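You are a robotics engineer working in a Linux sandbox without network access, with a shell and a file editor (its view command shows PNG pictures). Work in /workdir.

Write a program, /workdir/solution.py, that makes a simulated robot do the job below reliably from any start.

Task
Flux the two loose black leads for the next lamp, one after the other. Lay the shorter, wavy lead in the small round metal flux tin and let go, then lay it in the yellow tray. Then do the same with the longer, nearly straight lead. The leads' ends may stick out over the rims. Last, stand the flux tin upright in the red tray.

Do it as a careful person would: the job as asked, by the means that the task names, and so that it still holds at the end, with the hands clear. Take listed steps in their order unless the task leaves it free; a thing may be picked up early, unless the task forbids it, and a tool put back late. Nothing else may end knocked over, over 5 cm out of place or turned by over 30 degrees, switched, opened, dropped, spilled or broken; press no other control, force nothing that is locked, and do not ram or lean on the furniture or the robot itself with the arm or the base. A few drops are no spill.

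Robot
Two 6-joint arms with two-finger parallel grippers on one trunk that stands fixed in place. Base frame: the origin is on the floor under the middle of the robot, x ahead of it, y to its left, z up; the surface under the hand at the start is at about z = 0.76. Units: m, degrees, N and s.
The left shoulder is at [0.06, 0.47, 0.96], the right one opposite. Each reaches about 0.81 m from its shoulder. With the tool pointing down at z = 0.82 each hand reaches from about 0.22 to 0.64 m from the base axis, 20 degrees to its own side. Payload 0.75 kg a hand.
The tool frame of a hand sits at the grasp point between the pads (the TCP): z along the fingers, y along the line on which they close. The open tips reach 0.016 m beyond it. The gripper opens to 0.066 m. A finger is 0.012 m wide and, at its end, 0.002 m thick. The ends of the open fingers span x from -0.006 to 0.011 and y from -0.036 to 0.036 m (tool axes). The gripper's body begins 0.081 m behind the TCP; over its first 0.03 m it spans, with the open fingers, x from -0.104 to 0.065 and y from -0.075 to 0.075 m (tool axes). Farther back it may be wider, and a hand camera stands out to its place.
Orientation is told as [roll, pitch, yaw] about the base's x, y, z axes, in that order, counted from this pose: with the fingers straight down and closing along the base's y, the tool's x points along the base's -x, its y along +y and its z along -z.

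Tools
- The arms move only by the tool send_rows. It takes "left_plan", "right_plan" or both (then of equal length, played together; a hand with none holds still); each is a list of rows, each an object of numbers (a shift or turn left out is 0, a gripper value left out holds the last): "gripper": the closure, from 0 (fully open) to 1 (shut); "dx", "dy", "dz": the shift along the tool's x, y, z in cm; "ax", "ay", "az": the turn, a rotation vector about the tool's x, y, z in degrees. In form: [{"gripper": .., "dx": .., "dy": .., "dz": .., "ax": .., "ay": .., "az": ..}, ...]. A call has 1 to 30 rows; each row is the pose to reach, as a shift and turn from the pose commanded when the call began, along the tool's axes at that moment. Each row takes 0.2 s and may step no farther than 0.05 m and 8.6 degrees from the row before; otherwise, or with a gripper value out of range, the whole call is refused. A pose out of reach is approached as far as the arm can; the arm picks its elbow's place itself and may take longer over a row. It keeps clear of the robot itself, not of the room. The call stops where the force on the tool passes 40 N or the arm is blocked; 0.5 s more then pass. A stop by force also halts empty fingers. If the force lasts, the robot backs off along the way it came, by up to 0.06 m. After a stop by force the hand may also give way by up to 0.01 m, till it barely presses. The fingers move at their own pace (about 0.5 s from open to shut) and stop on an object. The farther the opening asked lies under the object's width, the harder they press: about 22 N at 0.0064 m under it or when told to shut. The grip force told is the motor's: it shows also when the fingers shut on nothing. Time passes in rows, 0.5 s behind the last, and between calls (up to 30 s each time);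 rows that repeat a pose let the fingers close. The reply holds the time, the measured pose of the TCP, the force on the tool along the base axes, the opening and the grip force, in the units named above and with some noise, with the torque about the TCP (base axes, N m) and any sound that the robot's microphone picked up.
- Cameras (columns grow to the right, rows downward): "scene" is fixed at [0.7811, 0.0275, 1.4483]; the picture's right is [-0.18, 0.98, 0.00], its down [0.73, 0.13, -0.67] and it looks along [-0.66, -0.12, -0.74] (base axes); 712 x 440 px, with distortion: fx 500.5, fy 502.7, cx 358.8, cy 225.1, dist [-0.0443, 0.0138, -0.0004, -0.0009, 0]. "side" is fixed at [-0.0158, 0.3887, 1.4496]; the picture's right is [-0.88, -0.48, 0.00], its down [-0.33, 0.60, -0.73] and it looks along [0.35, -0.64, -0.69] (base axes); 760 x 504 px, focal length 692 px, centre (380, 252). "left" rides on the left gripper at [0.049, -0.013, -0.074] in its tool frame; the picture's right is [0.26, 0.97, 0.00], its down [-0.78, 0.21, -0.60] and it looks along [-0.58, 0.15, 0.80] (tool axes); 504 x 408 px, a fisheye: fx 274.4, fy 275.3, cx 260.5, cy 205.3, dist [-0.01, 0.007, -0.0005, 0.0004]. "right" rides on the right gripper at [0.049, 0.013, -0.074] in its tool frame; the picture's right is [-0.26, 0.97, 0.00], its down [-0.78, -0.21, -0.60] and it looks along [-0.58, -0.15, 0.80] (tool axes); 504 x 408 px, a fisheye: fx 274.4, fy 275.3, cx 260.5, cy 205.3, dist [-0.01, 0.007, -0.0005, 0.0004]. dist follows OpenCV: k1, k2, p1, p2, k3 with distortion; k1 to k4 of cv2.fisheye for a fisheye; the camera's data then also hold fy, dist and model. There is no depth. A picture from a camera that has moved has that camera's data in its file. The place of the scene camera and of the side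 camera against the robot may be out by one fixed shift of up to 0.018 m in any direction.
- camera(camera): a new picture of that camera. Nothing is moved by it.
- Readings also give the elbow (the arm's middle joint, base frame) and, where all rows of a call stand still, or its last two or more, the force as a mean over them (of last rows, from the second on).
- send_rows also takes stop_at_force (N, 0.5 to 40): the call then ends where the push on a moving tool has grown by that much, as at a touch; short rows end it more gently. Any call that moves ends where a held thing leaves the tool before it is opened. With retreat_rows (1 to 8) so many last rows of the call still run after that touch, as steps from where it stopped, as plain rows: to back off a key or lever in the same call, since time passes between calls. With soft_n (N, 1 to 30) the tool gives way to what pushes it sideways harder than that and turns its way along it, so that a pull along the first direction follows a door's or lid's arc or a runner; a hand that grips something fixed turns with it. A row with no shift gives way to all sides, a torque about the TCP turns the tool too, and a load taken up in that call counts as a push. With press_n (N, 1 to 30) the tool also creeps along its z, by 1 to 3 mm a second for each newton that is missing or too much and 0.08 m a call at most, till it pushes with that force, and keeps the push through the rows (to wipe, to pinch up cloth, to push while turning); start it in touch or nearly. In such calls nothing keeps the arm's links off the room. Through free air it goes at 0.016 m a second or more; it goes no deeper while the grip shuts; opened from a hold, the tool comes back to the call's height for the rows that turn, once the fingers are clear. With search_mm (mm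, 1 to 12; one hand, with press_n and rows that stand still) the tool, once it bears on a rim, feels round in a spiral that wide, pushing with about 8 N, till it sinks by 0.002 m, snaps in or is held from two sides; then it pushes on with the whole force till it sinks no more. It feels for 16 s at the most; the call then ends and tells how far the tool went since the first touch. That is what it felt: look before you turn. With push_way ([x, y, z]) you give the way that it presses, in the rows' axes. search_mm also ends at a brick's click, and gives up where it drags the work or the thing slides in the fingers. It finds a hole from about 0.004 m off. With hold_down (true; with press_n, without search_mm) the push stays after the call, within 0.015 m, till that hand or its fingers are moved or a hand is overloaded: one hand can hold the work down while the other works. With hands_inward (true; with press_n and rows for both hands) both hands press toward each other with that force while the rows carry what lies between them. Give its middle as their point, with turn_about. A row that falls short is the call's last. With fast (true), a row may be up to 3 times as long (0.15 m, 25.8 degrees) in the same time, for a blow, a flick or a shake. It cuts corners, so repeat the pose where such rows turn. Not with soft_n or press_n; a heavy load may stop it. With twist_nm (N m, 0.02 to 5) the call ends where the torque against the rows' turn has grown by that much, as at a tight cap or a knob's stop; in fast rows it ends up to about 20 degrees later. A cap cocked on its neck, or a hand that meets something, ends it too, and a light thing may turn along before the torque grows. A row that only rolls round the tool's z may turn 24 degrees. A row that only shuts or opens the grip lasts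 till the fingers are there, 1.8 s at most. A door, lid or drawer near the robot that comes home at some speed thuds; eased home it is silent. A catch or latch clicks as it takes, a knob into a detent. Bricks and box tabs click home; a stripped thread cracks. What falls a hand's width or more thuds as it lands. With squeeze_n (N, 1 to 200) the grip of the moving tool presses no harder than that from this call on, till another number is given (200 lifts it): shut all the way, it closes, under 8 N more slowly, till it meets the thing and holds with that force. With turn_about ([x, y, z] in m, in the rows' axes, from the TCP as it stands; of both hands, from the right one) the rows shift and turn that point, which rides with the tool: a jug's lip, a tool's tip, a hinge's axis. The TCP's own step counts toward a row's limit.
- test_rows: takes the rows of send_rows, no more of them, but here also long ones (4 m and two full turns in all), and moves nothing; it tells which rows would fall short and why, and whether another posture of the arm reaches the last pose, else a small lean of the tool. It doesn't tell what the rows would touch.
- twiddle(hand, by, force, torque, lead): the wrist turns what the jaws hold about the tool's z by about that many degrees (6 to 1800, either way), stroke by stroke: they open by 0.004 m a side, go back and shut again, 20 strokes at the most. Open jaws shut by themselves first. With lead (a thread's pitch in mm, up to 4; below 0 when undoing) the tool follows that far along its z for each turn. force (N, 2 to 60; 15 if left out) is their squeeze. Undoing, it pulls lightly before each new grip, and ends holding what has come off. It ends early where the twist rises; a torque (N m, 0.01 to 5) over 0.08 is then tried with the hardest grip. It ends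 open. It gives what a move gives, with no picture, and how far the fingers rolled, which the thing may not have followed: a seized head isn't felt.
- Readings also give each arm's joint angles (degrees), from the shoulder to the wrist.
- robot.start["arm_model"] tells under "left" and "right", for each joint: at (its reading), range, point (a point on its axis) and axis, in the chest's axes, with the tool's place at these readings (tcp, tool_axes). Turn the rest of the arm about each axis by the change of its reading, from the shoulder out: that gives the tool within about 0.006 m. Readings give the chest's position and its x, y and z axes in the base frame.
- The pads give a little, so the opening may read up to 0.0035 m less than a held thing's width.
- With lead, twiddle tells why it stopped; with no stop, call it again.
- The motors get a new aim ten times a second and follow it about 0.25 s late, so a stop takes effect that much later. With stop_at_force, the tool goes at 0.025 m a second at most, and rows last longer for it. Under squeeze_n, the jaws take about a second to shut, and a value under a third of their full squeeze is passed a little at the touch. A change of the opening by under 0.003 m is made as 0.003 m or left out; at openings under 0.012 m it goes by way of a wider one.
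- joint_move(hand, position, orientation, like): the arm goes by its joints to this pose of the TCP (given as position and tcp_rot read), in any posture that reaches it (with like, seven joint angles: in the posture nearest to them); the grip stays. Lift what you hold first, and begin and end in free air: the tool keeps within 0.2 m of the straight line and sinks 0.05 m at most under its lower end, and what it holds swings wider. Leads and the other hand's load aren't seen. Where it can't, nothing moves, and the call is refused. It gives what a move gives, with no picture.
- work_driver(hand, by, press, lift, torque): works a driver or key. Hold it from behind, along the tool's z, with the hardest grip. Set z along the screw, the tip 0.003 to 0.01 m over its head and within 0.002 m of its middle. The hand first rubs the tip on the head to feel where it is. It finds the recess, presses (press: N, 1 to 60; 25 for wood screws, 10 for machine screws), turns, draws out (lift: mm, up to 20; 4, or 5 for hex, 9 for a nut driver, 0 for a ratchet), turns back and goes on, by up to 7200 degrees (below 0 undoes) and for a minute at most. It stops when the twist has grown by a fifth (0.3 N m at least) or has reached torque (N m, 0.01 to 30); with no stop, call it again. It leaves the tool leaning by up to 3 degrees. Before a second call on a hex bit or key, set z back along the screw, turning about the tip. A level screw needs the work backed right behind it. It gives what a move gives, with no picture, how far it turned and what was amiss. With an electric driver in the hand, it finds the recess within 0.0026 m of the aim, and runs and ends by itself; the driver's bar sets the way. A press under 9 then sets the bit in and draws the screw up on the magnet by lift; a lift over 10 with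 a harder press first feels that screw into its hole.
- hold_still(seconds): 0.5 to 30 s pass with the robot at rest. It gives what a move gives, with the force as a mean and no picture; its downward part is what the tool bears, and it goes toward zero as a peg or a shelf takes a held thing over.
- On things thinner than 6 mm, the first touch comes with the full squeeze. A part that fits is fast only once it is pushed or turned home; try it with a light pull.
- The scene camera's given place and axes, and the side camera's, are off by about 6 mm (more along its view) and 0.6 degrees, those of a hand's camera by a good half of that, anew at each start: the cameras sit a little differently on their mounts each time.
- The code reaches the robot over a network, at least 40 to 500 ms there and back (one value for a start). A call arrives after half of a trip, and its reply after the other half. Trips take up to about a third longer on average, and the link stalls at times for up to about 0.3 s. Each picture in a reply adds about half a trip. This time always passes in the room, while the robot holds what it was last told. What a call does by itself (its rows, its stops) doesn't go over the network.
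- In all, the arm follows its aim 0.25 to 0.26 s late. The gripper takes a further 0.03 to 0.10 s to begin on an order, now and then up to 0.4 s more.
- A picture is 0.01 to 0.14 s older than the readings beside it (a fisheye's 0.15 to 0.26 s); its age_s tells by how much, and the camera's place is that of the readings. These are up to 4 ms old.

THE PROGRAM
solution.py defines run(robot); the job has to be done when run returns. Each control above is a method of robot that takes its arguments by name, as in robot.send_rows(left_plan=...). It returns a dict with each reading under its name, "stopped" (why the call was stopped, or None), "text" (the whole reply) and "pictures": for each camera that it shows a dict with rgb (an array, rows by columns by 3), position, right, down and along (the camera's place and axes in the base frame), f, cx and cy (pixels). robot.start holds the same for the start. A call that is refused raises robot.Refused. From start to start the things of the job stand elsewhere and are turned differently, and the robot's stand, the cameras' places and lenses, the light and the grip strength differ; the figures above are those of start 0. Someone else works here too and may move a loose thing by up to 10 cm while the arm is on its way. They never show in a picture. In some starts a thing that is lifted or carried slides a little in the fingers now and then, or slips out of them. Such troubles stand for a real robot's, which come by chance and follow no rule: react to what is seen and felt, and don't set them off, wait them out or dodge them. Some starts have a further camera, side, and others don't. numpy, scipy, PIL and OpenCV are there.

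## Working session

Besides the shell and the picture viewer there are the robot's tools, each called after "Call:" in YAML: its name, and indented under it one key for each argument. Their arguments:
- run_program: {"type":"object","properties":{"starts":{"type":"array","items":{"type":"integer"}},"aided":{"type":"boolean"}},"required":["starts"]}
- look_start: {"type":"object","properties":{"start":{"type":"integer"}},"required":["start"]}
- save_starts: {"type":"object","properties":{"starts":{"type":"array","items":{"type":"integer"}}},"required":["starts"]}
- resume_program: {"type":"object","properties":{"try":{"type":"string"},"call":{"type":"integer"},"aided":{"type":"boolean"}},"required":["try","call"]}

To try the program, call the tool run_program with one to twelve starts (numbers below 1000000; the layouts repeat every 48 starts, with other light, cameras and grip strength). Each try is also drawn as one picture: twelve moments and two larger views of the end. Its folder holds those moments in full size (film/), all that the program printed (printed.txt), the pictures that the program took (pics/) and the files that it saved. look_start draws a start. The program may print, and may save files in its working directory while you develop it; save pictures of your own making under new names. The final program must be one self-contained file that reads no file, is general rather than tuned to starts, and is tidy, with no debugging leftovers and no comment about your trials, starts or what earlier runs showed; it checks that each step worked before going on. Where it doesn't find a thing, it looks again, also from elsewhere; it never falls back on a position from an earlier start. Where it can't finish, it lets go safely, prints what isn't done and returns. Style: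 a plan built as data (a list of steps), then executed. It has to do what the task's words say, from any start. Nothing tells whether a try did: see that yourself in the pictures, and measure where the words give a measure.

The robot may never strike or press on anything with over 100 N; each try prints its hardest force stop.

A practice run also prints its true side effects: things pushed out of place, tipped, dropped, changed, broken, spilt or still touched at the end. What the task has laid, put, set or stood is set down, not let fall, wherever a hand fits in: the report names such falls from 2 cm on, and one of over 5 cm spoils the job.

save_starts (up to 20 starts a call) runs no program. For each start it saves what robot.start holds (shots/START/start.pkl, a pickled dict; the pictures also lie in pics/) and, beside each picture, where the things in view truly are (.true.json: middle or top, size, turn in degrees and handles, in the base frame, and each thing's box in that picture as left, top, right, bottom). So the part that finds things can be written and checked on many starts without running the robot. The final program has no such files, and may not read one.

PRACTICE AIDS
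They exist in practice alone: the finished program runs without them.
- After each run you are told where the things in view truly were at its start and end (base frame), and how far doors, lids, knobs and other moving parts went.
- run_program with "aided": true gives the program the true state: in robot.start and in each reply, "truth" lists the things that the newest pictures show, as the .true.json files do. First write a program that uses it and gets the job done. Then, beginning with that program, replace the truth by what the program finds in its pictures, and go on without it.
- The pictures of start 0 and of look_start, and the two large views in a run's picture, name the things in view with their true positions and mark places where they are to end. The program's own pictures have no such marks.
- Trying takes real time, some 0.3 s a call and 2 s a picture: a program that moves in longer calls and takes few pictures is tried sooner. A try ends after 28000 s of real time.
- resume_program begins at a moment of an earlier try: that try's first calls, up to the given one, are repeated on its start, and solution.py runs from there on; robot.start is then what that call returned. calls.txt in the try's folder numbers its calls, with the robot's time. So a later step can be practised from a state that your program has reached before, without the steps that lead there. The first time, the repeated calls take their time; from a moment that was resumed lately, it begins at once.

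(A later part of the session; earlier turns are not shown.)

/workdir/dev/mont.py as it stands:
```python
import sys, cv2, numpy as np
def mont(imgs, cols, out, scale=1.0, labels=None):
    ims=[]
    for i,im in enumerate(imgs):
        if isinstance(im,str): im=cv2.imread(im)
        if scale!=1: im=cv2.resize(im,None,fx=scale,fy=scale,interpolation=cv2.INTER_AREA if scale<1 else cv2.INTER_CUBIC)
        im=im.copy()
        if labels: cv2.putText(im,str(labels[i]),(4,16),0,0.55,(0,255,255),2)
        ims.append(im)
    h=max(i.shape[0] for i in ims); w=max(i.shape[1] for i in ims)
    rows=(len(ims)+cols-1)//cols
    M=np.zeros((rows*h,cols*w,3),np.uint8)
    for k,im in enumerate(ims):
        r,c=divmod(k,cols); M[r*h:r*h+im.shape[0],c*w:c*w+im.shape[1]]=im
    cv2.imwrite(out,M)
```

View /workdir/dev/m.png

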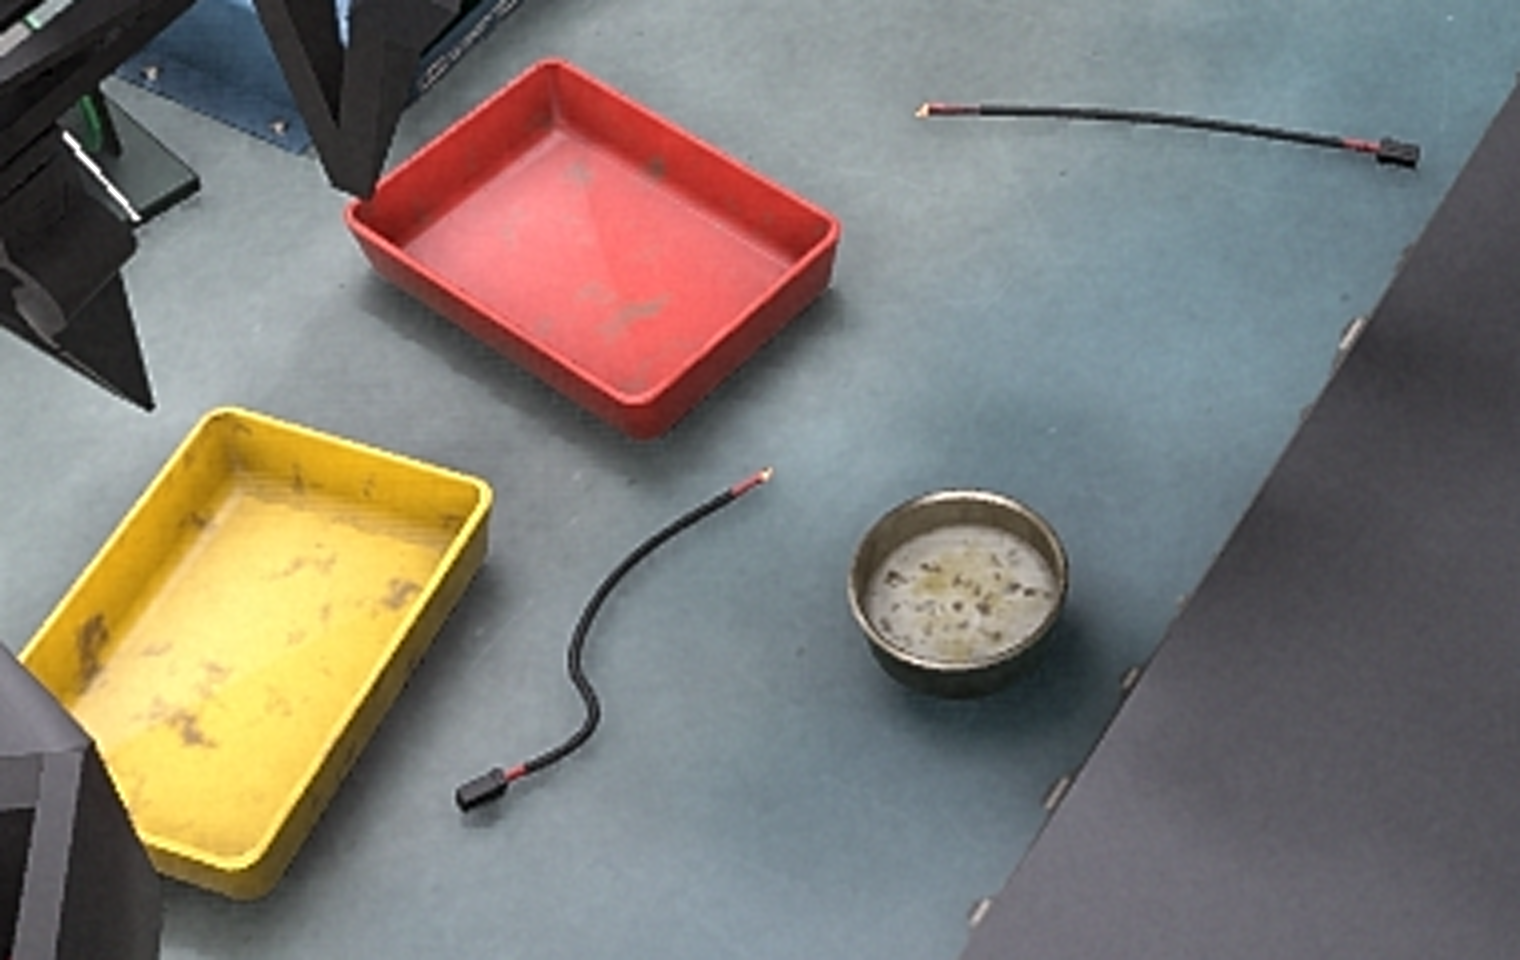

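View /workdir/dev/m2.png

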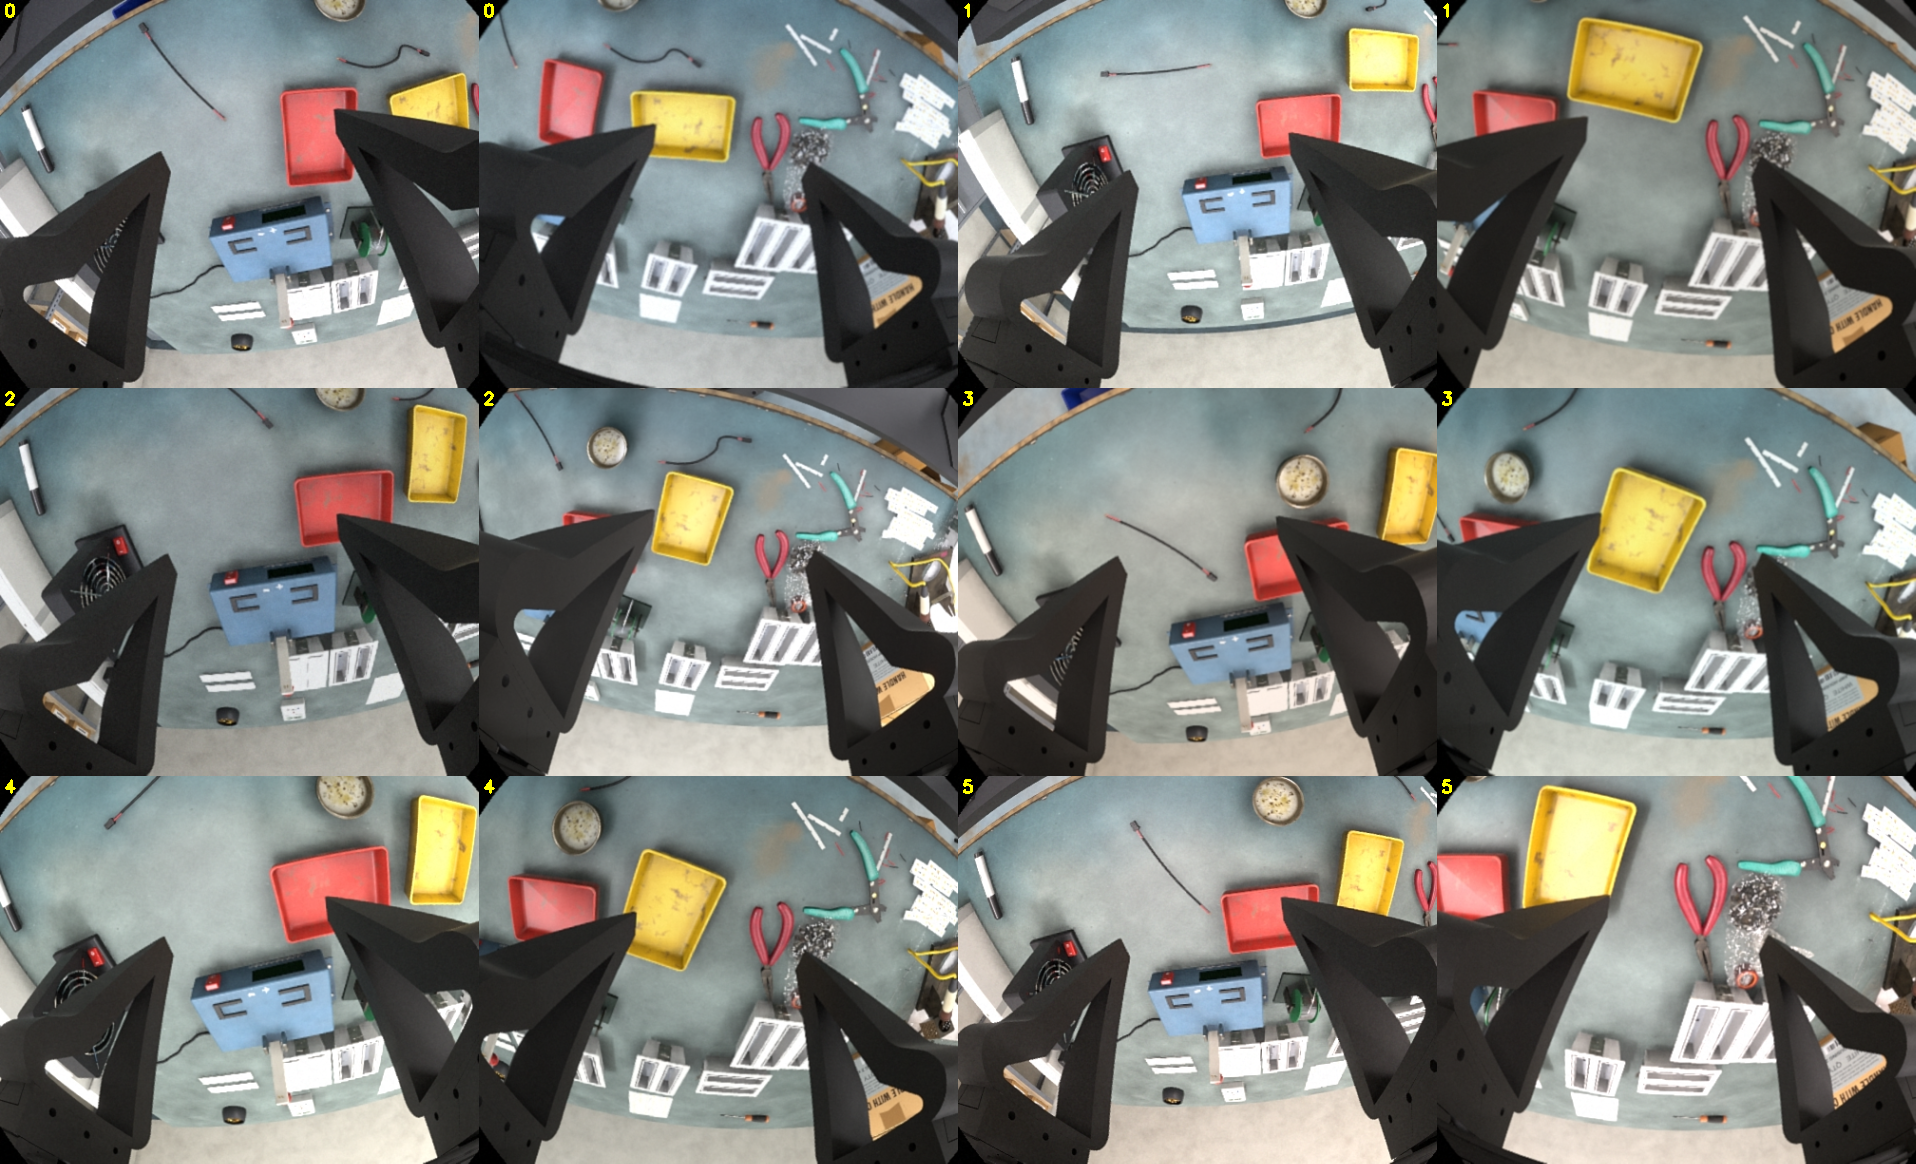

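```bash
cd /workdir; cat > solution.py <<'E'
import numpy as np, time, os, sys
from scipy.spatial.transform import Rotation as Rot
R0=np.diag([-1.,1,-1])
def rot(rpy): return Rot.from_euler('xyz',rpy,degrees=True).as_matrix()@R0
class Arm:
    def __init__(s,robot,side):
        s.r=robot; s.side=side; s.last=robot.start
        s.cp=np.array(robot.start[side+'_position']); s.cR=rot(robot.start[side+'_tcp_rot'])
    def show(s,tag):
        d=s.last;k=s.side
        print(tag,'t',d['t'],'cmd',s.cp.round(4),'pos',d[k+'_position'],'rot',d[k+'_tcp_rot'],'F',d[k+'_wrist_force'],'w',d[k+'_width'],d[k+'_grip_force'],'J',d[k+'_joint angles'],'stop',d['stopped'],list(d.get('pictures',{})))
    def rows(s,p,R,g=None,step=0.03,hold=0):
        d=s.cR.T@(np.array(p)-s.cp); w=Rot.from_matrix(s.cR.T@R).as_rotvec(degrees=True)
        n=int(max(1,np.ceil(np.linalg.norm(d)/step),np.ceil(np.linalg.norm(w)/7)))
        out=[]
        for i in list(range(1,n+1))+[n]*hold:
            f=i/n
            r=dict(zip(['dx','dy','dz','ax','ay','az'],map(float,[*(d*f*100),*(w*f)])))
            if g is not None: r['gripper']=g
            out.append(r)
        return out
    def go(s,p,R=None,g=None,step=0.03,hold=0,tag='',**kw):
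        if R is None: R=s.cR
        s.last=s.r.send_rows(**{s.side+'_plan':s.rows(p,R,g,step,hold)},**kw)
        s.cp=np.array(p,float); s.cR=R
        s.show(tag); return s.last
def run(robot):
    print(os.getcwd(), os.listdir('.'), os.path.exists('/workdir/dev'), sys.version)
    print([a for a in dir(robot) if not a.startswith('_')])
    L=Arm(robot,'left')
    R=rot([0,0,-90])
    r=L.go([0.335,0.022,0.90],R,g=0.6,tag='above')
    print(r['text']); print(r.keys()); print(r.get('truth'))
    t=robot.test_rows(left_plan=L.rows([0.45,-0.1,0.8],R,step=1))
    print(t)
    L.go([0.335,0.022,0.83],tag='a')
    r=robot.camera(camera='left'); print(r['text'], r.keys())
    for z in [0.81,0.80,0.79,0.785,0.78,0.775,0.77,0.765,0.76]:
        L.go([0.335,0.022,z],tag='down',hold=1)
    r=robot.camera(camera='left')
    r=robot.camera(camera='side')
    L.go(L.cp,g=1,tag='shut')
    r=robot.camera(camera='left')
    L.go([0.335,0.022,0.86],tag='up')
    r=robot.camera(camera='left')
    r=robot.camera(camera='side')
    r=robot.camera(camera='scene')
    print([t for t in r['truth'] if 'wire' in t['name'] or 'lead' in t['name']])
E
```

```text
(no output)
```

Call:
run_program:
  starts: [0]
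  aided: true

```text
start 0: the program ran to its end; ended at 17 s after 21 calls; force stops 1, the hardest at 40 N; side effects: none; picture: runs/003_start0/film.png
truly, at the start (base frame, m): threaded housing wire middle [0.345, 0.022, 0.765], turned 89.0 degrees; flux tin middle [0.258, -0.031, 0.771], turned 142.0 degrees; yellow parts tray middle [0.433, 0.086, 0.774], turned 99.0 degrees; connector lead middle [0.301, -0.244, 0.762], turned 34.0 degrees; red scrap tray middle [0.437, -0.094, 0.774], turned 171.0 degrees; board offcut middle [0.281, 0.213, 0.761], turned -124.0 degrees; board offcut middle [0.272, 0.231, 0.761], turned -96.0 degrees; long-nose pliers middle [0.474, 0.227, 0.766], turned -90.0 degrees; insulation scrap middle [0.292, 0.262, 0.761], turned -122.0 degrees; long-nose pliers handle middle [0.44, 0.235, 0.766], turned to 0.0 degrees (shut 14.0, open 0.0); board offcut middle [0.249, 0.249, 0.761], turned 173.0 degrees; bag of black screws middle [0.424, 0.285, 0.773]; wire stripper middle [0.362, 0.312, 0.764], turned -88.0 degrees; wire stripper handle middle [0.297, 0.311, 0.765], turned to -0.0 degrees (shut 38.0, open 0.0); tester switch middle [0.542, -0.26, 0.786], turned to -11.0 degrees (shut -11.0, open 11.0); board offcut middle [0.273, 0.327, 0.761], turned -176.0 degrees
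truly, at the end (base frame, m): threaded housing wire middle [0.345, 0.022, 0.765], turned 89.0 degrees; flux tin middle [0.258, -0.031, 0.771], turned 142.0 degrees; yellow parts tray middle [0.433, 0.086, 0.774], turned 99.0 degrees; connector lead middle [0.301, -0.244, 0.762], turned 34.0 degrees; red scrap tray middle [0.437, -0.094, 0.774], turned 171.0 degrees; board offcut middle [0.281, 0.213, 0.761], turned -124.0 degrees; board offcut middle [0.272, 0.231, 0.761], turned -96.0 degrees; long-nose pliers middle [0.474, 0.227, 0.766], turned -90.0 degrees; long-nose pliers handle middle [0.44, 0.235, 0.766], turned to 0.0 degrees (shut 14.0, open 0.0); board offcut middle [0.249, 0.249, 0.761], turned 173.0 degrees; insulation scrap middle [0.292, 0.262, 0.761], turned -122.0 degrees; bag of black screws middle [0.424, 0.285, 0.773]; wire stripper middle [0.362, 0.312, 0.764], turned -88.0 degrees; solder reel middle [0.63, -0.03, 0.808], turned to -0.0 degrees (shut 0.0, open 360.0); wire stripper handle middle [0.297, 0.311, 0.765], turned to -0.0 degrees (shut 38.0, open 0.0); solder spool holder middle [0.607, -0.024, 0.796], turned -105.0 degrees
truly, parts that move: long-nose pliers handle turns from 14 (shut) to 0 (open) degrees: 0 at the start, 0 to 0 on the way, 0 at the end; wire stripper handle turns from 38 (shut) to 0 (open) degrees: -0 at the start, -0 to -0 on the way, -0 at the end; tester switch turns from -11 (shut) to 11 (open) degrees: -11 at the start, -11 to -11 on the way, -11 at the end; solder reel turns from 0 (shut) to 360 (open) degrees: -0 at the start, -0 to -0 on the way, -0 at the end
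8072] rot [0.6, -0.7, -89.8] F [2.4, -4.1, 4.9] w 0.0261 0.1 J [58.2, 44.7, 0.0, 69.9, -0.2, 64.6, -31.5] stop None []
down t 7.5 cmd [0.335 0.022 0.79 ] pos [0.3386, 0.0207, 0.7966] rot [0.6, -0.7, -89.8] F [3.7, -4.6, 4.8] w 0.0261 0.1 J [58.2, 45.5, 0.0, 70.5, -0.2, 63.1, -31.5] stop None []
down t 8.5 cmd [0.335 0.022 0.785] pos [0.3384, 0.0215, 0.7909] rot [0.5, -0.5, -89.8] F [-1.3, 2.5, 4.4] w 0.0261 0.1 J [58.2, 46.1, 0.0, 70.5, -0.2, 62.8, -31.5] stop None []
down t 9.5 cmd [0.335 0.022 0.78 ] pos [0.3388, 0.0207, 0.7876] rot [0.6, -0.7, -89.8] F [1.6, -3.4, 4.7] w 0.0261 0.0 J [58.2, 46.5, 0.0, 70.5, -0.2, 62.2, -31.5] stop None []
down t 10.5 cmd [0.335 0.022 0.775] pos [0.3384, 0.0208, 0.7816] rot [0.5, -0.5, -89.8] F [0.4, 0.6, 4.9] w 0.0261 0.1 J [58.2, 47.1, 0.0, 70.5, -0.2, 61.7, -31.5] stop None []
down t 11.5 cmd [0.335 0.022 0.77 ] pos [0.3386, 0.0204, 0.7769] rot [0.5, -0.6, -89.8] F [1.2, 0.0, 6.2] w 0.0257 0.1 J [58.3, 47.6, 0.0, 70.5, -0.2, 61.1, -31.5] stop None []
down t 12.4 cmd [0.335 0.022 0.765] pos [0.3389, 0.0204, 0.7768] rot [0.6, -0.6, -89.9] F [2.0, -0.9, 12.7] w 0.0261 0.5 J [58.2, 47.6, 0.0, 70.6, -0.2, 61.0, -31.6] stop None []
down t 13.4 cmd [0.335 0.022 0.76 ] pos [0.3394, 0.0208, 0.7769] rot [0.6, -0.7, -90.0] F [-0.6, 3.4, 19.1] w 0.0265 1.6 J [58.2, 47.6, 0.0, 70.6, -0.3, 61.0, -31.7] stop None []
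shut t 14.7 cmd [0.335 0.022 0.76 ] pos [0.3384, 0.0195, 0.7769] rot [0.8, -0.7, -90.1] F [-0.7, 3.1, -0.3] w 0.0179 0.1 J [58.4, 47.6, 0.0, 70.6, -0.4, 60.9, -31.5] stop stopped in row 1 (left hand): the force on the tool passed its limit at 40 N (the readings are from after the stop); the commanded pose is now the measured one []
up t 16.2 cmd [0.335 0.022 0.86 ] pos [0.3343, 0.0241, 0.8603] rot [-0.5, 1.0, -90.0] F [-1.3, 2.5, -7.8] w 0.0179 0.1 J [58.4, 40.7, 0.0, 66.4, -0.1, 74.0, -31.6] stop None []
[{'name': 'threaded housing wire', 'centre': [0.345, 0.022, 0.765], 'size': [0.135, 0.017, 0.053], 'yaw': 89.0, 'tilt': 0, 'foot_top_z': [0.759, 0.771]}, {'name': 'connector lead', 'centre': [0.301, -0.244, 0.762], 'size': [0.177, 0.048, 0.007], 'yaw': 34.0, 'tilt': 0, 'foot_top_z': [0.759, 0.765]}, {'name': 'wire stripper', 'centre': [0.362, 0.312, 0.764], 'size': [0.13, 0.048, 0.008], 'yaw': -88.0, 'tilt': 0, 'foot_top_z': [0.76, 0.768]}, {'name': 'wire stripper handle', 'centre': [0.297, 0.311, 0.765], 'moves': 'turns', 'axis': [0.01, 0.0, 1.0], 'pivot': [0.347, 0.355, 0.764], 'now': -0.0, 'shut_open': [38.0, 0.0]}]
```

```bash
cd /workdir; ls runs/003_start0 runs/003_start0/*/; cut -c1-900 runs/003_start0/printed.txt | head -60; cat runs/003_start0/calls.txt | cut -c1-200
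```

```text
runs/003_start0:
calls.txt
film
film.png
pics
printed.txt
solution.py

runs/003_start0/film/:
00_0s.png
01_0s.png
02_6s.png
03_6s.png
04_6s.png
05_11s.png
06_11s.png
07_17s.png
08_17s.png
09_17s.png
10_17s.png
11_17s.png

runs/003_start0/pics/:
000_left.json
000_left.png
000_right.json
000_right.png
000_scene.json
000_scene.png
000_side.json
000_side.png
004_left.json
004_left.png
016_left.json
016_left.png
017_side.json
017_side.png
019_left.json
019_left.png
021_left.json
021_left.png
022_side.json
022_side.png
023_scene.json
023_scene.png
/workdir/runs/003_start0 ['.link', 'solution.py', 'printed.txt', 'pics'] True 3.13.15 (main, Aug  5 2026, 12:25:43) [GCC 15.3.0]
['Refused', 'start']
above t 3.2 cmd [0.335 0.022 0.9  ] pos [0.3361, 0.0258, 0.9031] rot [0.1, 0.1, -89.5] F [-11.4, 19.1, -1.4] w 0.0261 0.1 J [58.2, 37.3, 0.0, 64.2, -0.2, 78.5, -31.3] stop None []
t: 3.2
left_position: [0.3361, 0.0258, 0.9031]
left_tcp_rot: [0.1, 0.1, -89.5]
left_wrist_force: [-11.4, 19.1, -1.4]
left_torque: [0.38, 0.1, -0.02]
left_width: 0.0261
left_grip_force: 0.1
left_joint angles: [58.2, 37.3, 0.0, 64.2, -0.2, 78.5, -31.3]
left_elbow: [0.1811, 0.275, 1.163]
right_position: [0.3211, -0.149, 1.0287]
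right_tcp_rot: [-0.4, 0.3, 0.1]
right_wrist_force: [3.2, 5.2, 3.3]
right_torque: [-0.33, 0.16, -0.01]
right_width: 0.0659
right_grip_force: 0.0
right_joint angles: [50.9, 11.1, 0.0, 81.8, 0.0, 87.7, 50.8]
right_elbow: [0.1331, -0.3799, 1.2428]
left joints allow a turn about the tool's z of: [140.0, -200.0]
chest position: [0.0, 0.0001, 0.96]
chest axes: [[1.0, 0.0, 0.0], [0.0, 1.0, 0.0], [0.0, 0.0, 1.0]]
dict_keys(['stopped', 'text', 't', 'left_position', 'left_tcp_rot', 'left_wrist_force', 'left_torque', 'left_width', 'left_grip_force', 'left_joint angles', 'left_elbow', 'right_position', 'right_tcp_rot', 'right_wrist_force', 'right_torque', 'right_width', 'right_grip_force', 'right_joint angles', 'right_elbow', "left joints allow a turn about the tool's z of", 'chest position', 'chest axes', 'truth', 'pictures'])
[{'name': 'threaded housing wire', 'centre': [0.345, 0.022, 0.765], 'size': [0.135, 0.017, 0.053], 'yaw': 89.0, 'tilt': 0, 'foot_top_z': [0.759, 0.771]}, {'name': 'flux tin', 'centre': [0.258, -0.031, 0.771], 'size': [0.065, 0.065, 0.023], 'yaw': 142.0, 'tilt': 0, 'foot_top_z': [0.76, 0.783]}, {'name': 'yellow parts tray', 'centre': [0.433, 0.086, 0.774], 'size': [0.14, 0.1, 0.028], 'yaw': 99.0, 'tilt': 0, 'foot_top_z': [0.76, 0.788]}, {'name': 'connector lead', 'centre': [0.301, -0.244, 0.762], 'size': [0.177, 0.048, 0.007], 'yaw': 34.0, 'tilt': 0, 'foot_top_z': [0.759, 0.765]}, {'name': 'red scrap tray', 'centre': [0.437, -0.094, 0.774], 'size': [0.14, 0.1, 0.028], 'yaw': 171.0, 'tilt': 0, 'foot_top_z': [0.76, 0.788]}, {'name': 'board offcut', 'centre': [0.281, 0.213, 0.761], 'size': [0.068, 0.005, 0.001], 'yaw': -124.0, 'tilt': 0, 'foot_top_z': [0.76, 0.761]}, {'name': 'board offcut',
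{'stopped': None, 'text': 'left hand would fall short: row 1 (row 1: the arm is stretched; short by 0.11 m and 0.0 degrees; no clear posture reaches the last pose from here)', 'left hand would fall short': 'row 1 (row 1: the arm is stretched; short by 0.11 m and 0.0 degrees; no clear posture reaches the last pose from here)', 'truth': [{'name': 'threaded housing wire', 'centre': [0.345, 0.022, 0.765], 'size': [0.135, 0.017, 0.053], 'yaw': 89.0, 'tilt': 0, 'foot_top_z': [0.759, 0.771]}, {'name': 'flux tin', 'centre': [0.258, -0.031, 0.771], 'size': [0.065, 0.065, 0.023], 'yaw': 142.0, 'tilt': 0, 'foot_top_z': [0.76, 0.783]}, {'name': 'yellow parts tray', 'centre': [0.433, 0.086, 0.774], 'size': [0.14, 0.1, 0.028], 'yaw': 99.0, 'tilt': 0, 'foot_top_z': [0.76, 0.788]}, {'name': 'connector lead', 'centre': [0.301, -0.244, 0.762], 'size': [0.177, 0.048, 0.007], 'yaw': 34.0, 'tilt': 0, 'foot_t
a t 4.4 cmd [0.335 0.022 0.83 ] pos [0.3384, 0.0214, 0.8369] rot [0.6, -0.7, -89.8] F [2.5, -3.3, 4.7] w 0.0261 0.0 J [58.2, 41.8, 0.0, 69.0, -0.2, 68.2, -31.5] stop None []
taken dict_keys(['stopped', 'text', 'taken', 'truth', 'pictures'])
down t 5.5 cmd [0.335 0.022 0.81 ] pos [0.3389, 0.0207, 0.8172] rot [0.6, -0.7, -89.8] F [3.2, -3.9, 4.6] w 0.0261 0.1 J [58.2, 43.7, 0.0, 69.7, -0.2, 65.8, -31.5] stop None []
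down t 6.5 cmd [0.335 0.022 0.8  ] pos [0.3392, 0.0201, 0.8072] rot [0.6, -0.7, -89.8] F [2.4, -4.1, 4.9] w 0.0261 0.1 J [58.2, 44.7, 0.0, 69.9, -0.2, 64.6, -31.5] stop None []
down t 7.5 cmd [0.335 0.022 0.79 ] pos [0.3386, 0.0207, 0.7966] rot [0.6, -0.7, -89.8] F [3.7, -4.6, 4.8] w 0.0261 0.1 J [58.2, 45.5, 0.0, 70.5, -0.2, 63.1, -31.5] stop None []
down t 8.5 cmd [0.335 0.022 0.785] pos [0.3384, 0.0215, 0.7909] rot [0.5, -0.5, -89.8] F [-1.3, 2.5, 4.4] w 0.0261 0.1 J [58.2, 46.1, 0.0, 70.5, -0.2, 62.8, -31.5] stop None []
down t 9.5 cmd [0.335 0.022 0.78 ] pos [0.3388, 0.0207, 0.7876] rot [0.6, -0.7, -89.8] F [1.6, -3.4, 4.7] w 0.0261 0.0 J [58.2, 46.5, 0.0, 70.5, -0.2, 62.2, -31.5] stop None []
down t 10.5 cmd [0.335 0.022 0.775] pos [0.3384, 0.0208, 0.7816] rot [0.5, -0.5, -89.8] F [0.4, 0.6, 4.9] w 0.0261 0.1 J [58.2, 47.1, 0.0, 70.5, -0.2, 61.7, -31.5] stop None []
down t 11.5 cmd [0.335 0.022 0.77 ] pos [0.3386, 0.0204, 0.7769] rot [0.5, -0.6, -89.8] F [1.2, 0.0, 6.2] w 0.0257 0.1 J [58.3, 47.6, 0.0, 70.5, -0.2, 61.1, -31.5] stop None []
down t 12.4 cmd [0.335 0.022 0.765] pos [0.3389, 0.0204, 0.7768] rot [0.6, -0.6, -89.9] F [2.0, -0.9, 12.7] w 0.0261 0.5 J [58.2, 47.6, 0.0, 70.6, -0.2, 61.0, -31.6] stop None []
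down t 13.4 cmd [0.335 0.022 0.76 ] pos [0.3394, 0.0208, 0.7769] rot [0.6, -0.7, -90.0] F [-0.6, 3.4, 19.1] w 0.0265 1.6 J [58.2, 47.6, 0.0, 70.6, -0.3, 61.0, -31.7] stop None []
shut t 14.7 cmd [0.335 0.022 0.76 ] pos [0.3384, 0.0195, 0.7769] rot [0.8, -0.7, -90.1] F [-0.7, 3.1, -0.3] w 0.0179 0.1 J [58.4, 47.6, 0.0, 70.6, -0.4, 60.9, -31.5] stop stopped in row 1 (left hand): the force on the tool passed its limit at 40 N (the readings are from after the stop); the commanded pose is now the measured one []
up t 16.2 cmd [0.335 0.022 0.86 ] pos [0.3343, 0.0241, 0.8603] rot [-0.5, 1.0, -90.0] F [-1.3, 2.5, -7.8] w 0.0179 0.1 J [58.4, 40.7, 0.0, 66.4, -0.1, 74.0, -31.6] stop None []
[{'name': 'threaded housing wire', 'centre': [0.345, 0.022, 0.765], 'size': [0.135, 0.017, 0.053], 'yaw': 89.0, 'tilt': 0, 'foot_top_z': [0.759, 0.771]}, {'name': 'connector lead', 'centre': [0.301, -0.244, 0.762], 'size': [0.177, 0.048, 0.007], 'yaw': 34.0, 'tilt': 0, 'foot_top_z': [0.759, 0.765]}, {'name': 'wire stripper', 'centre': [0.362, 0.312, 0.764], 'size': [0.13, 0.048, 0.008], 'yaw': -88.0, 'tilt': 0, 'foot_top_z': [0.76, 0.768]}, {'name': 'wire stripper handle', 'centre': [0.297, 0.311, 0.765], 'moves': 'turns', 'axis': [0.01, 0.0, 1.0], 'pivot': [0.347, 0.355, 0.764], 'now': -0.0, 'shut_open': [38.0, 0.0]}]
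1 3.2 s send_rows
2 3.3 s test_rows
3 4.4 s send_rows
4 4.5 s camera
5 5.5 s send_rows
6 6.5 s send_rows
7 7.5 s send_rows
8 8.5 s send_rows
9 9.5 s send_rows
10 10.5 s send_rows
11 11.5 s send_rows
12 12.4 s send_rows
13 13.4 s send_rows
14 13.7 s camera
15 13.8 s camera
16 14.7 s send_rows
17 14.8 s camera
18 16.2 s send_rows
19 16.3 s camera
20 16.4 s camera
21 16.6 s camera
```

```bash
cd /workdir; python3 -c "
import sys; sys.path.insert(0,'dev')
from mont import *
p='runs/003_start0/pics/'
s=cv2.imread(p+'017_side.png')[150:500,50:500]
mont([p+'004_left.png',p+'016_left.png',p+'019_left.png',p+'021_left.png',s,cv2.imread(p+'023_scene.png')[80:440,200:700]],3,'dev/m.png',1.25)
"
```

```text
(no output)
```

View /workdir/dev/m.png

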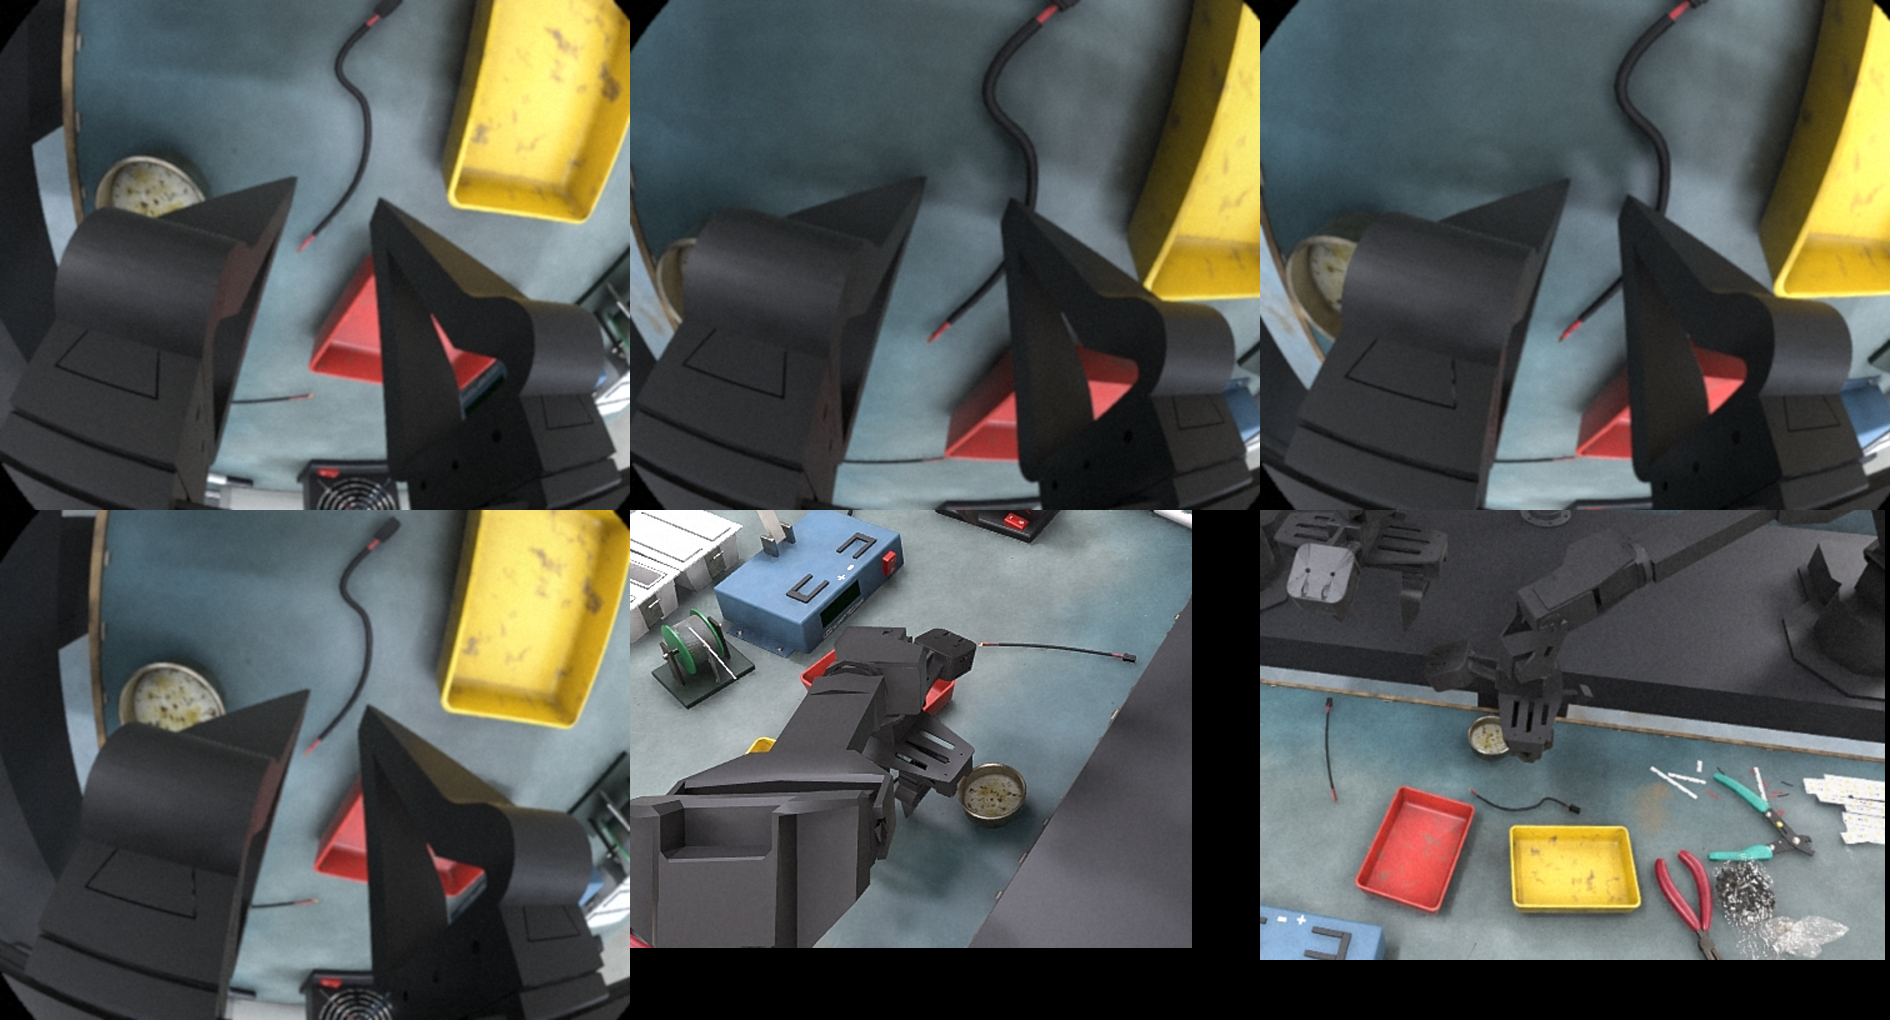

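```bash
cd /workdir; cat > dev/cam.py <<'E'
import json, cv2, numpy as np, pickle, os
from scipy.spatial.transform import Rotation as Rot
def load(path):
    d=json.load(open(path+'.json')); d['rgb']=cv2.imread(path+'.png')[:,:,::-1].copy()
    for k in ('position','right','down','along'): d[k]=np.array(d[k])
    return d
def axes(c):
    A=np.array([c['right'],c['down'],c['along']],float); u,_,v=np.linalg.svd(A); return u@v
def proj(c,P,A=None,o=None):
    A=axes(c) if A is None else A; o=c['position'] if o is None else o
    q=(np.asarray(P,float)-o)@A.T
    x,y,z=q[...,0],q[...,1],q[...,2]
    k=c.get('dist',[0]*5)
    if c.get('model')=='fisheye':
        r=np.hypot(x,y)+1e-12; t=np.arctan2(r,z); t2=t*t
        s=t*(1+t2*(k[0]+t2*(k[1]+t2*(k[2]+t2*k[3]))))/r; u,v=x*s,y*s
    else:
        x=x/z;y=y/z;r2=x*x+y*y; s=1+r2*(k[0]+r2*(k[1]+r2*k[4]))
        u=x*s+2*k[2]*x*y+k[3]*(r2+2*x*x); v=y*s+k[2]*(r2+2*y*y)+2*k[3]*x*y
    return np.stack([u*c['f']+c['cx'],v*c.get('fy',c['f'])+c['cy']],-1)
def rect(c,z,x0=0.15,x1=0.62,y0=-0.48,y1=0.3,res=0.001,A=None,o=None):
    X,Y=np.meshgrid(np.arange(x0,x1,res),np.arange(y0,y1,res),indexing='ij')
    uv=proj(c,np.stack([X,Y,0*X+z],-1),A,o).astype(np.float32)
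    return cv2.remap(c['rgb'],uv[...,0],uv[...,1],cv2.INTER_CUBIC)
def truth(i):
    T={}
    for c in ['scene','left','right','side']:
        f=f'/workdir/shots/{i}/pics/000_{c}.true.json'
        if os.path.exists(f):
            for t in json.load(open(f))['things']: T[t['name']]=t
    return T
def start(i): return pickle.load(open(f'/workdir/shots/{i}/start.pkl','rb'))
def draw_truth(im,T,x0=0.15,y0=-0.48,res=0.001):
    f=lambda p:(int(round((p[1]-y0)/res)),int(round((p[0]-x0)/res)))
    for n,t in T.items():
        if 'tray' in n:
            a=np.radians(t['yaw']); u=np.array([np.cos(a),np.sin(a)]); v=np.array([-u[1],u[0]])
            pts=[f(np.array(t['centre'][:2])+u*.07*i+v*.05*j) for i,j in((1,1),(1,-1),(-1,-1),(-1,1))]
            cv2.polylines(im,[np.array(pts)],True,(0,255,0),1)
        if n=='flux tin': cv2.circle(im,f(t['centre']),int(.0325/res),(0,255,0),1)
        if n in('connector lead','threaded housing wire'): cv2.drawMarker(im,f(t['centre']),(0,255,0),cv2.MARKER_CROSS,8)
E
python3 -c "
import sys; sys.path.insert(0,'dev')
from mont import *; from cam import *
ims=[];lab=[]
for i in (0,3,5):
    s=start(i);T=truth(i)
    for c in ('scene','left','right'):
        im=rect(s['pictures'][c],0.786); draw_truth(im,T); ims.append(im[:,:,::-1]); lab.append(f'{i} {c}')
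mont(ims,3,'dev/m.png',0.82,lab)
for i in range(34):
    s=start(i); print(i,list(s['pictures']),s['left_position'],s['right_position'],s['left_tcp_rot'],s['right_tcp_rot'],s['pictures']['left']['f'],s['pictures']['scene']['position'].round(2), s['pictures']['side']['position'].round(2) if 'side' in s['pictures'] else '')
"
```

```text
0 ['scene', 'right', 'left', 'side'] [0.3297, 0.129, 1.0364] [0.321, -0.1491, 1.029] [0.6, 0.4, -0.2] [-0.5, 0.3, 0.1] 274.4 [0.78 0.03 1.45] [-0.02  0.39  1.45]
1 ['scene', 'right', 'left', 'side'] [0.3455, 0.0758, 1.01] [0.3386, -0.2464, 1.0917] [0.6, 0.5, 0.0] [-0.4, 0.4, 0.0] 274.4 [ 0.95 -0.16  1.37] [ 1.12 -0.52  2.2 ]
2 ['scene', 'right', 'left', 'side'] [0.2722, 0.1003, 1.0774] [0.3696, -0.1964, 1.038] [0.6, 0.4, 0.0] [-0.3, 0.5, 0.2] 274.4 [ 0.79 -0.16  1.46] [-0.05  0.36  1.46]
3 ['scene', 'right', 'left', 'side'] [0.3459, 0.0743, 0.9642] [0.353, -0.2242, 0.9857] [0.7, 0.5, -0.1] [-0.4, 0.4, 0.1] 274.4 [ 0.87 -0.51  1.34] [1.27 0.06 1.51]
4 ['scene', 'right', 'left', 'side'] [0.3362, 0.1105, 0.9982] [0.3822, -0.169, 0.9861] [0.5, 0.4, -0.1] [-0.5, 0.5, 0.2] 274.4 [-0.03  0.37  1.44] [0.89 0.01 1.29]
5 ['scene', 'right', 'left', 'side'] [0.382, 0.1686, 0.9653] [0.3208, -0.1491, 1.0424] [0.4, 0.5, -0.1] [-0.5, 0.4, 0.1] 274.4 [0.81 0.1  1.44] [-0.08  0.41  1.44]
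6 ['scene', 'right', 'left', 'side'] [0.3503, 0.0521, 0.9639] [0.4002, -0.3582, 1.0942] [0.6, 0.5, -0.2] [-0.3, 0.5, 0.1] 274.4 [ 0.25 -0.76  1.3 ] [0.77 0.07 1.44]
7 ['scene', 'right', 'left', 'side'] [0.3326, 0.1232, 1.0538] [0.3663, -0.2011, 1.0078] [0.6, 0.5, 0.0] [-0.4, 0.5, 0.0] 274.4 [ 0.86 -0.08  1.37] [0.54 0.52 1.37]
8 ['scene', 'right', 'left', 'side'] [0.3265, 0.1382, 1.0091] [0.3205, -0.1508, 1.0681] [0.5, 0.4, -0.1] [-0.6, 0.4, 0.1] 274.4 [-0.11  0.42  1.39] [0.87 0.22 1.39]
9 ['scene', 'right', 'left', 'side'] [0.2722, 0.1016, 1.0641] [0.3202, -0.1509, 1.0256] [0.5, 0.2, -0.1] [-0.6, 0.3, 0.1] 274.4 [ 0.92 -0.3   1.82] [1.12 0.35 2.14]
10 ['scene', 'right', 'left', 'side'] [0.3191, 0.1547, 1.0299] [0.3352, -0.115, 1.0451] [0.6, 0.4, 0.0] [-0.6, 0.4, 0.1] 274.4 [ 0.79 -0.08  1.5 ] [-0.04  0.33  1.52]
11 ['scene', 'right', 'left', 'side'] [0.2878, 0.0373, 1.0421] [0.4105, -0.302, 0.995] [0.7, 0.3, -0.1] [-0.3, 0.5, 0.1] 274.4 [ 0.89 -0.36  1.37] [-0.3  -0.44  1.37]
12 ['scene', 'right', 'left', 'side'] [0.3376, 0.1076, 0.9914] [0.4463, -0.284, 0.9859] [0.6, 0.4, -0.1] [-0.2, 0.5, 0.1] 274.4 [ 0.73 -0.21  1.54] [0.98 0.32 1.72]
13 ['scene', 'right', 'left', 'side'] [0.3249, 0.1412, 1.0395] [0.3234, -0.1442, 1.0225] [0.6, 0.4, -0.1] [-0.6, 0.4, 0.0] 274.4 [ 0.79 -0.05  1.47] [ 0.88 -0.62  1.68]
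14 ['scene', 'right', 'left', 'side'] [0.3189, 0.1546, 1.0375] [0.3101, -0.1709, 1.0539] [0.6, 0.4, -0.1] [-0.4, 0.5, 0.1] 274.4 [0.68 0.42 1.37] [ 1.1  -0.35  1.59]
15 ['scene', 'right', 'left', 'side'] [0.389, 0.1528, 0.9638] [0.3502, -0.2284, 1.0433] [0.6, 0.6, -0.1] [-0.4, 0.5, -0.1] 274.4 [0.76 0.06 1.5 ] [ 0.51 -0.71  1.3 ]
16 ['scene', 'right', 'left', 'side'] [0.3375, 0.1067, 1.0036] [0.3726, -0.1895, 1.0273] [0.5, 0.4, -0.1] [-0.5, 0.6, 0.1] 274.4 [0.92 0.23 1.31] [ 0.78 -0.49  1.38]
17 ['scene', 'right', 'left', 'side'] [0.2761, 0.088, 1.0685] [0.3223, -0.1469, 1.0158] [0.6, 0.4, -0.1] [-0.5, 0.3, 0.1] 274.4 [0.89 0.26 1.32] [ 0.34 -0.73  1.32]
18 ['scene', 'right', 'left', 'side'] [0.3319, 0.1225, 1.0282] [0.3122, -0.1671, 1.0479] [0.4, 0.5, -0.1] [-0.5, 0.4, 0.1] 274.4 [ 0.78 -0.34  1.39] [0.72 0.27 1.43]
19 ['scene', 'right', 'left', 'side'] [0.3481, 0.0647, 0.9642] [0.3103, -0.171, 1.0837] [0.7, 0.5, -0.1] [-0.3, 0.4, 0.0] 274.4 [ 0.94 -0.24  1.32] [ 0.4  -1.01  1.49]
20 ['scene', 'right', 'left', 'side'] [0.3328, 0.12, 0.9898] [0.2698, -0.1064, 1.0691] [0.6, 0.4, -0.2] [-0.6, 0.4, 0.0] 274.4 [ 0.53 -0.48  1.5 ] [0.72 0.21 1.5 ]
21 ['scene', 'right', 'left', 'side'] [0.3476, 0.0651, 0.9837] [0.3661, -0.2015, 1.024] [0.7, 0.5, -0.1] [-0.2, 0.5, 0.1] 274.4 [0.98 0.25 1.76] [ 0.72 -0.45  1.51]
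22 ['scene', 'right', 'left', 'side'] [0.2811, 0.0709, 1.0624] [0.4334, -0.2382, 0.9853] [0.6, 0.4, 0.0] [-0.4, 0.6, 0.1] 274.4 [0.86 0.42 1.8 ] [ 0.8  -0.3   1.53]
23 ['scene', 'right', 'left', 'side'] [0.2775, 0.0865, 1.0828] [0.3461, -0.2357, 1.0685] [0.5, 0.3, -0.1] [-0.4, 0.4, 0.0] 274.4 [ 0.71 -0.08  1.54] [-0.12 -0.52  1.38]
24 ['scene', 'right', 'left', 'side'] [0.329, 0.1309, 0.9879] [0.4163, -0.2164, 1.001] [0.5, 0.4, -0.1] [-0.4, 0.5, 0.0] 274.4 [ 0.87 -0.13  1.48] [ 1.18 -0.52  2.13]
25 ['scene', 'right', 'left', 'side'] [0.3453, 0.0772, 0.9643] [0.3645, -0.2869, 1.0518] [0.7, 0.4, -0.2] [-0.2, 0.5, 0.1] 274.4 [-0.22 -0.45  1.35] [ 0.94 -0.2   1.35]
26 ['scene', 'right', 'left', 'side'] [0.324, 0.1431, 1.0237] [0.2753, -0.0902, 1.0633] [0.5, 0.5, 0.0] [-0.6, 0.4, -0.1] 274.4 [ 0.78 -0.31  1.39] [-0.14  0.41  1.39]
27 ['scene', 'right', 'left', 'side'] [0.3402, 0.0984, 1.0356] [0.3279, -0.1339, 1.0277] [0.7, 0.3, 0.0] [-0.4, 0.4, 0.0] 274.4 [ 0.08 -0.74  1.32] [1.1  0.29 1.65]
28 ['scene', 'right', 'left', 'side'] [0.2704, 0.105, 1.0602] [0.2695, -0.1072, 1.0789] [0.7, 0.4, -0.1] [-0.5, 0.4, 0.1] 274.4 [ 0.78 -0.33  1.45] [0.57 0.5  1.45]
29 ['scene', 'right', 'left', 'side'] [0.3261, 0.1389, 1.0152] [0.3579, -0.2164, 1.0415] [0.5, 0.4, 0.0] [-0.4, 0.5, 0.2] 274.4 [0.74 0.09 1.5 ] [ 1.04 -0.47  1.61]
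30 ['scene', 'right', 'left', 'side'] [0.3197, 0.1524, 1.0315] [0.3566, -0.2186, 1.0182] [0.5, 0.5, -0.1] [-0.4, 0.4, 0.1] 274.4 [ 0.87 -0.25  1.3 ] [-0.06 -0.41  1.52]
31 ['scene', 'right', 'left', 'side'] [0.349, 0.0587, 0.9636] [0.3722, -0.1913, 1.033] [0.7, 0.5, -0.1] [-0.4, 0.5, 0.2] 274.4 [ 1.09 -0.26  1.64] [0.98 0.38 1.64]
32 ['scene', 'right', 'left', 'side'] [0.349, 0.0553, 0.9632] [0.4057, -0.3041, 1.0042] [0.6, 0.6, -0.2] [-0.4, 0.6, 0.1] 274.4 [0.87 0.37 1.76] [ 0.77 -0.15  1.5 ]
33 ['scene', 'right', 'left', 'side'] [0.3377, 0.1048, 1.0065] [0.3313, -0.1242, 1.0192] [0.5, 0.5, -0.1] [-0.5, 0.3, 0.1] 274.4 [0.84 0.11 1.43] [ 0.35 -0.61  1.43]
```

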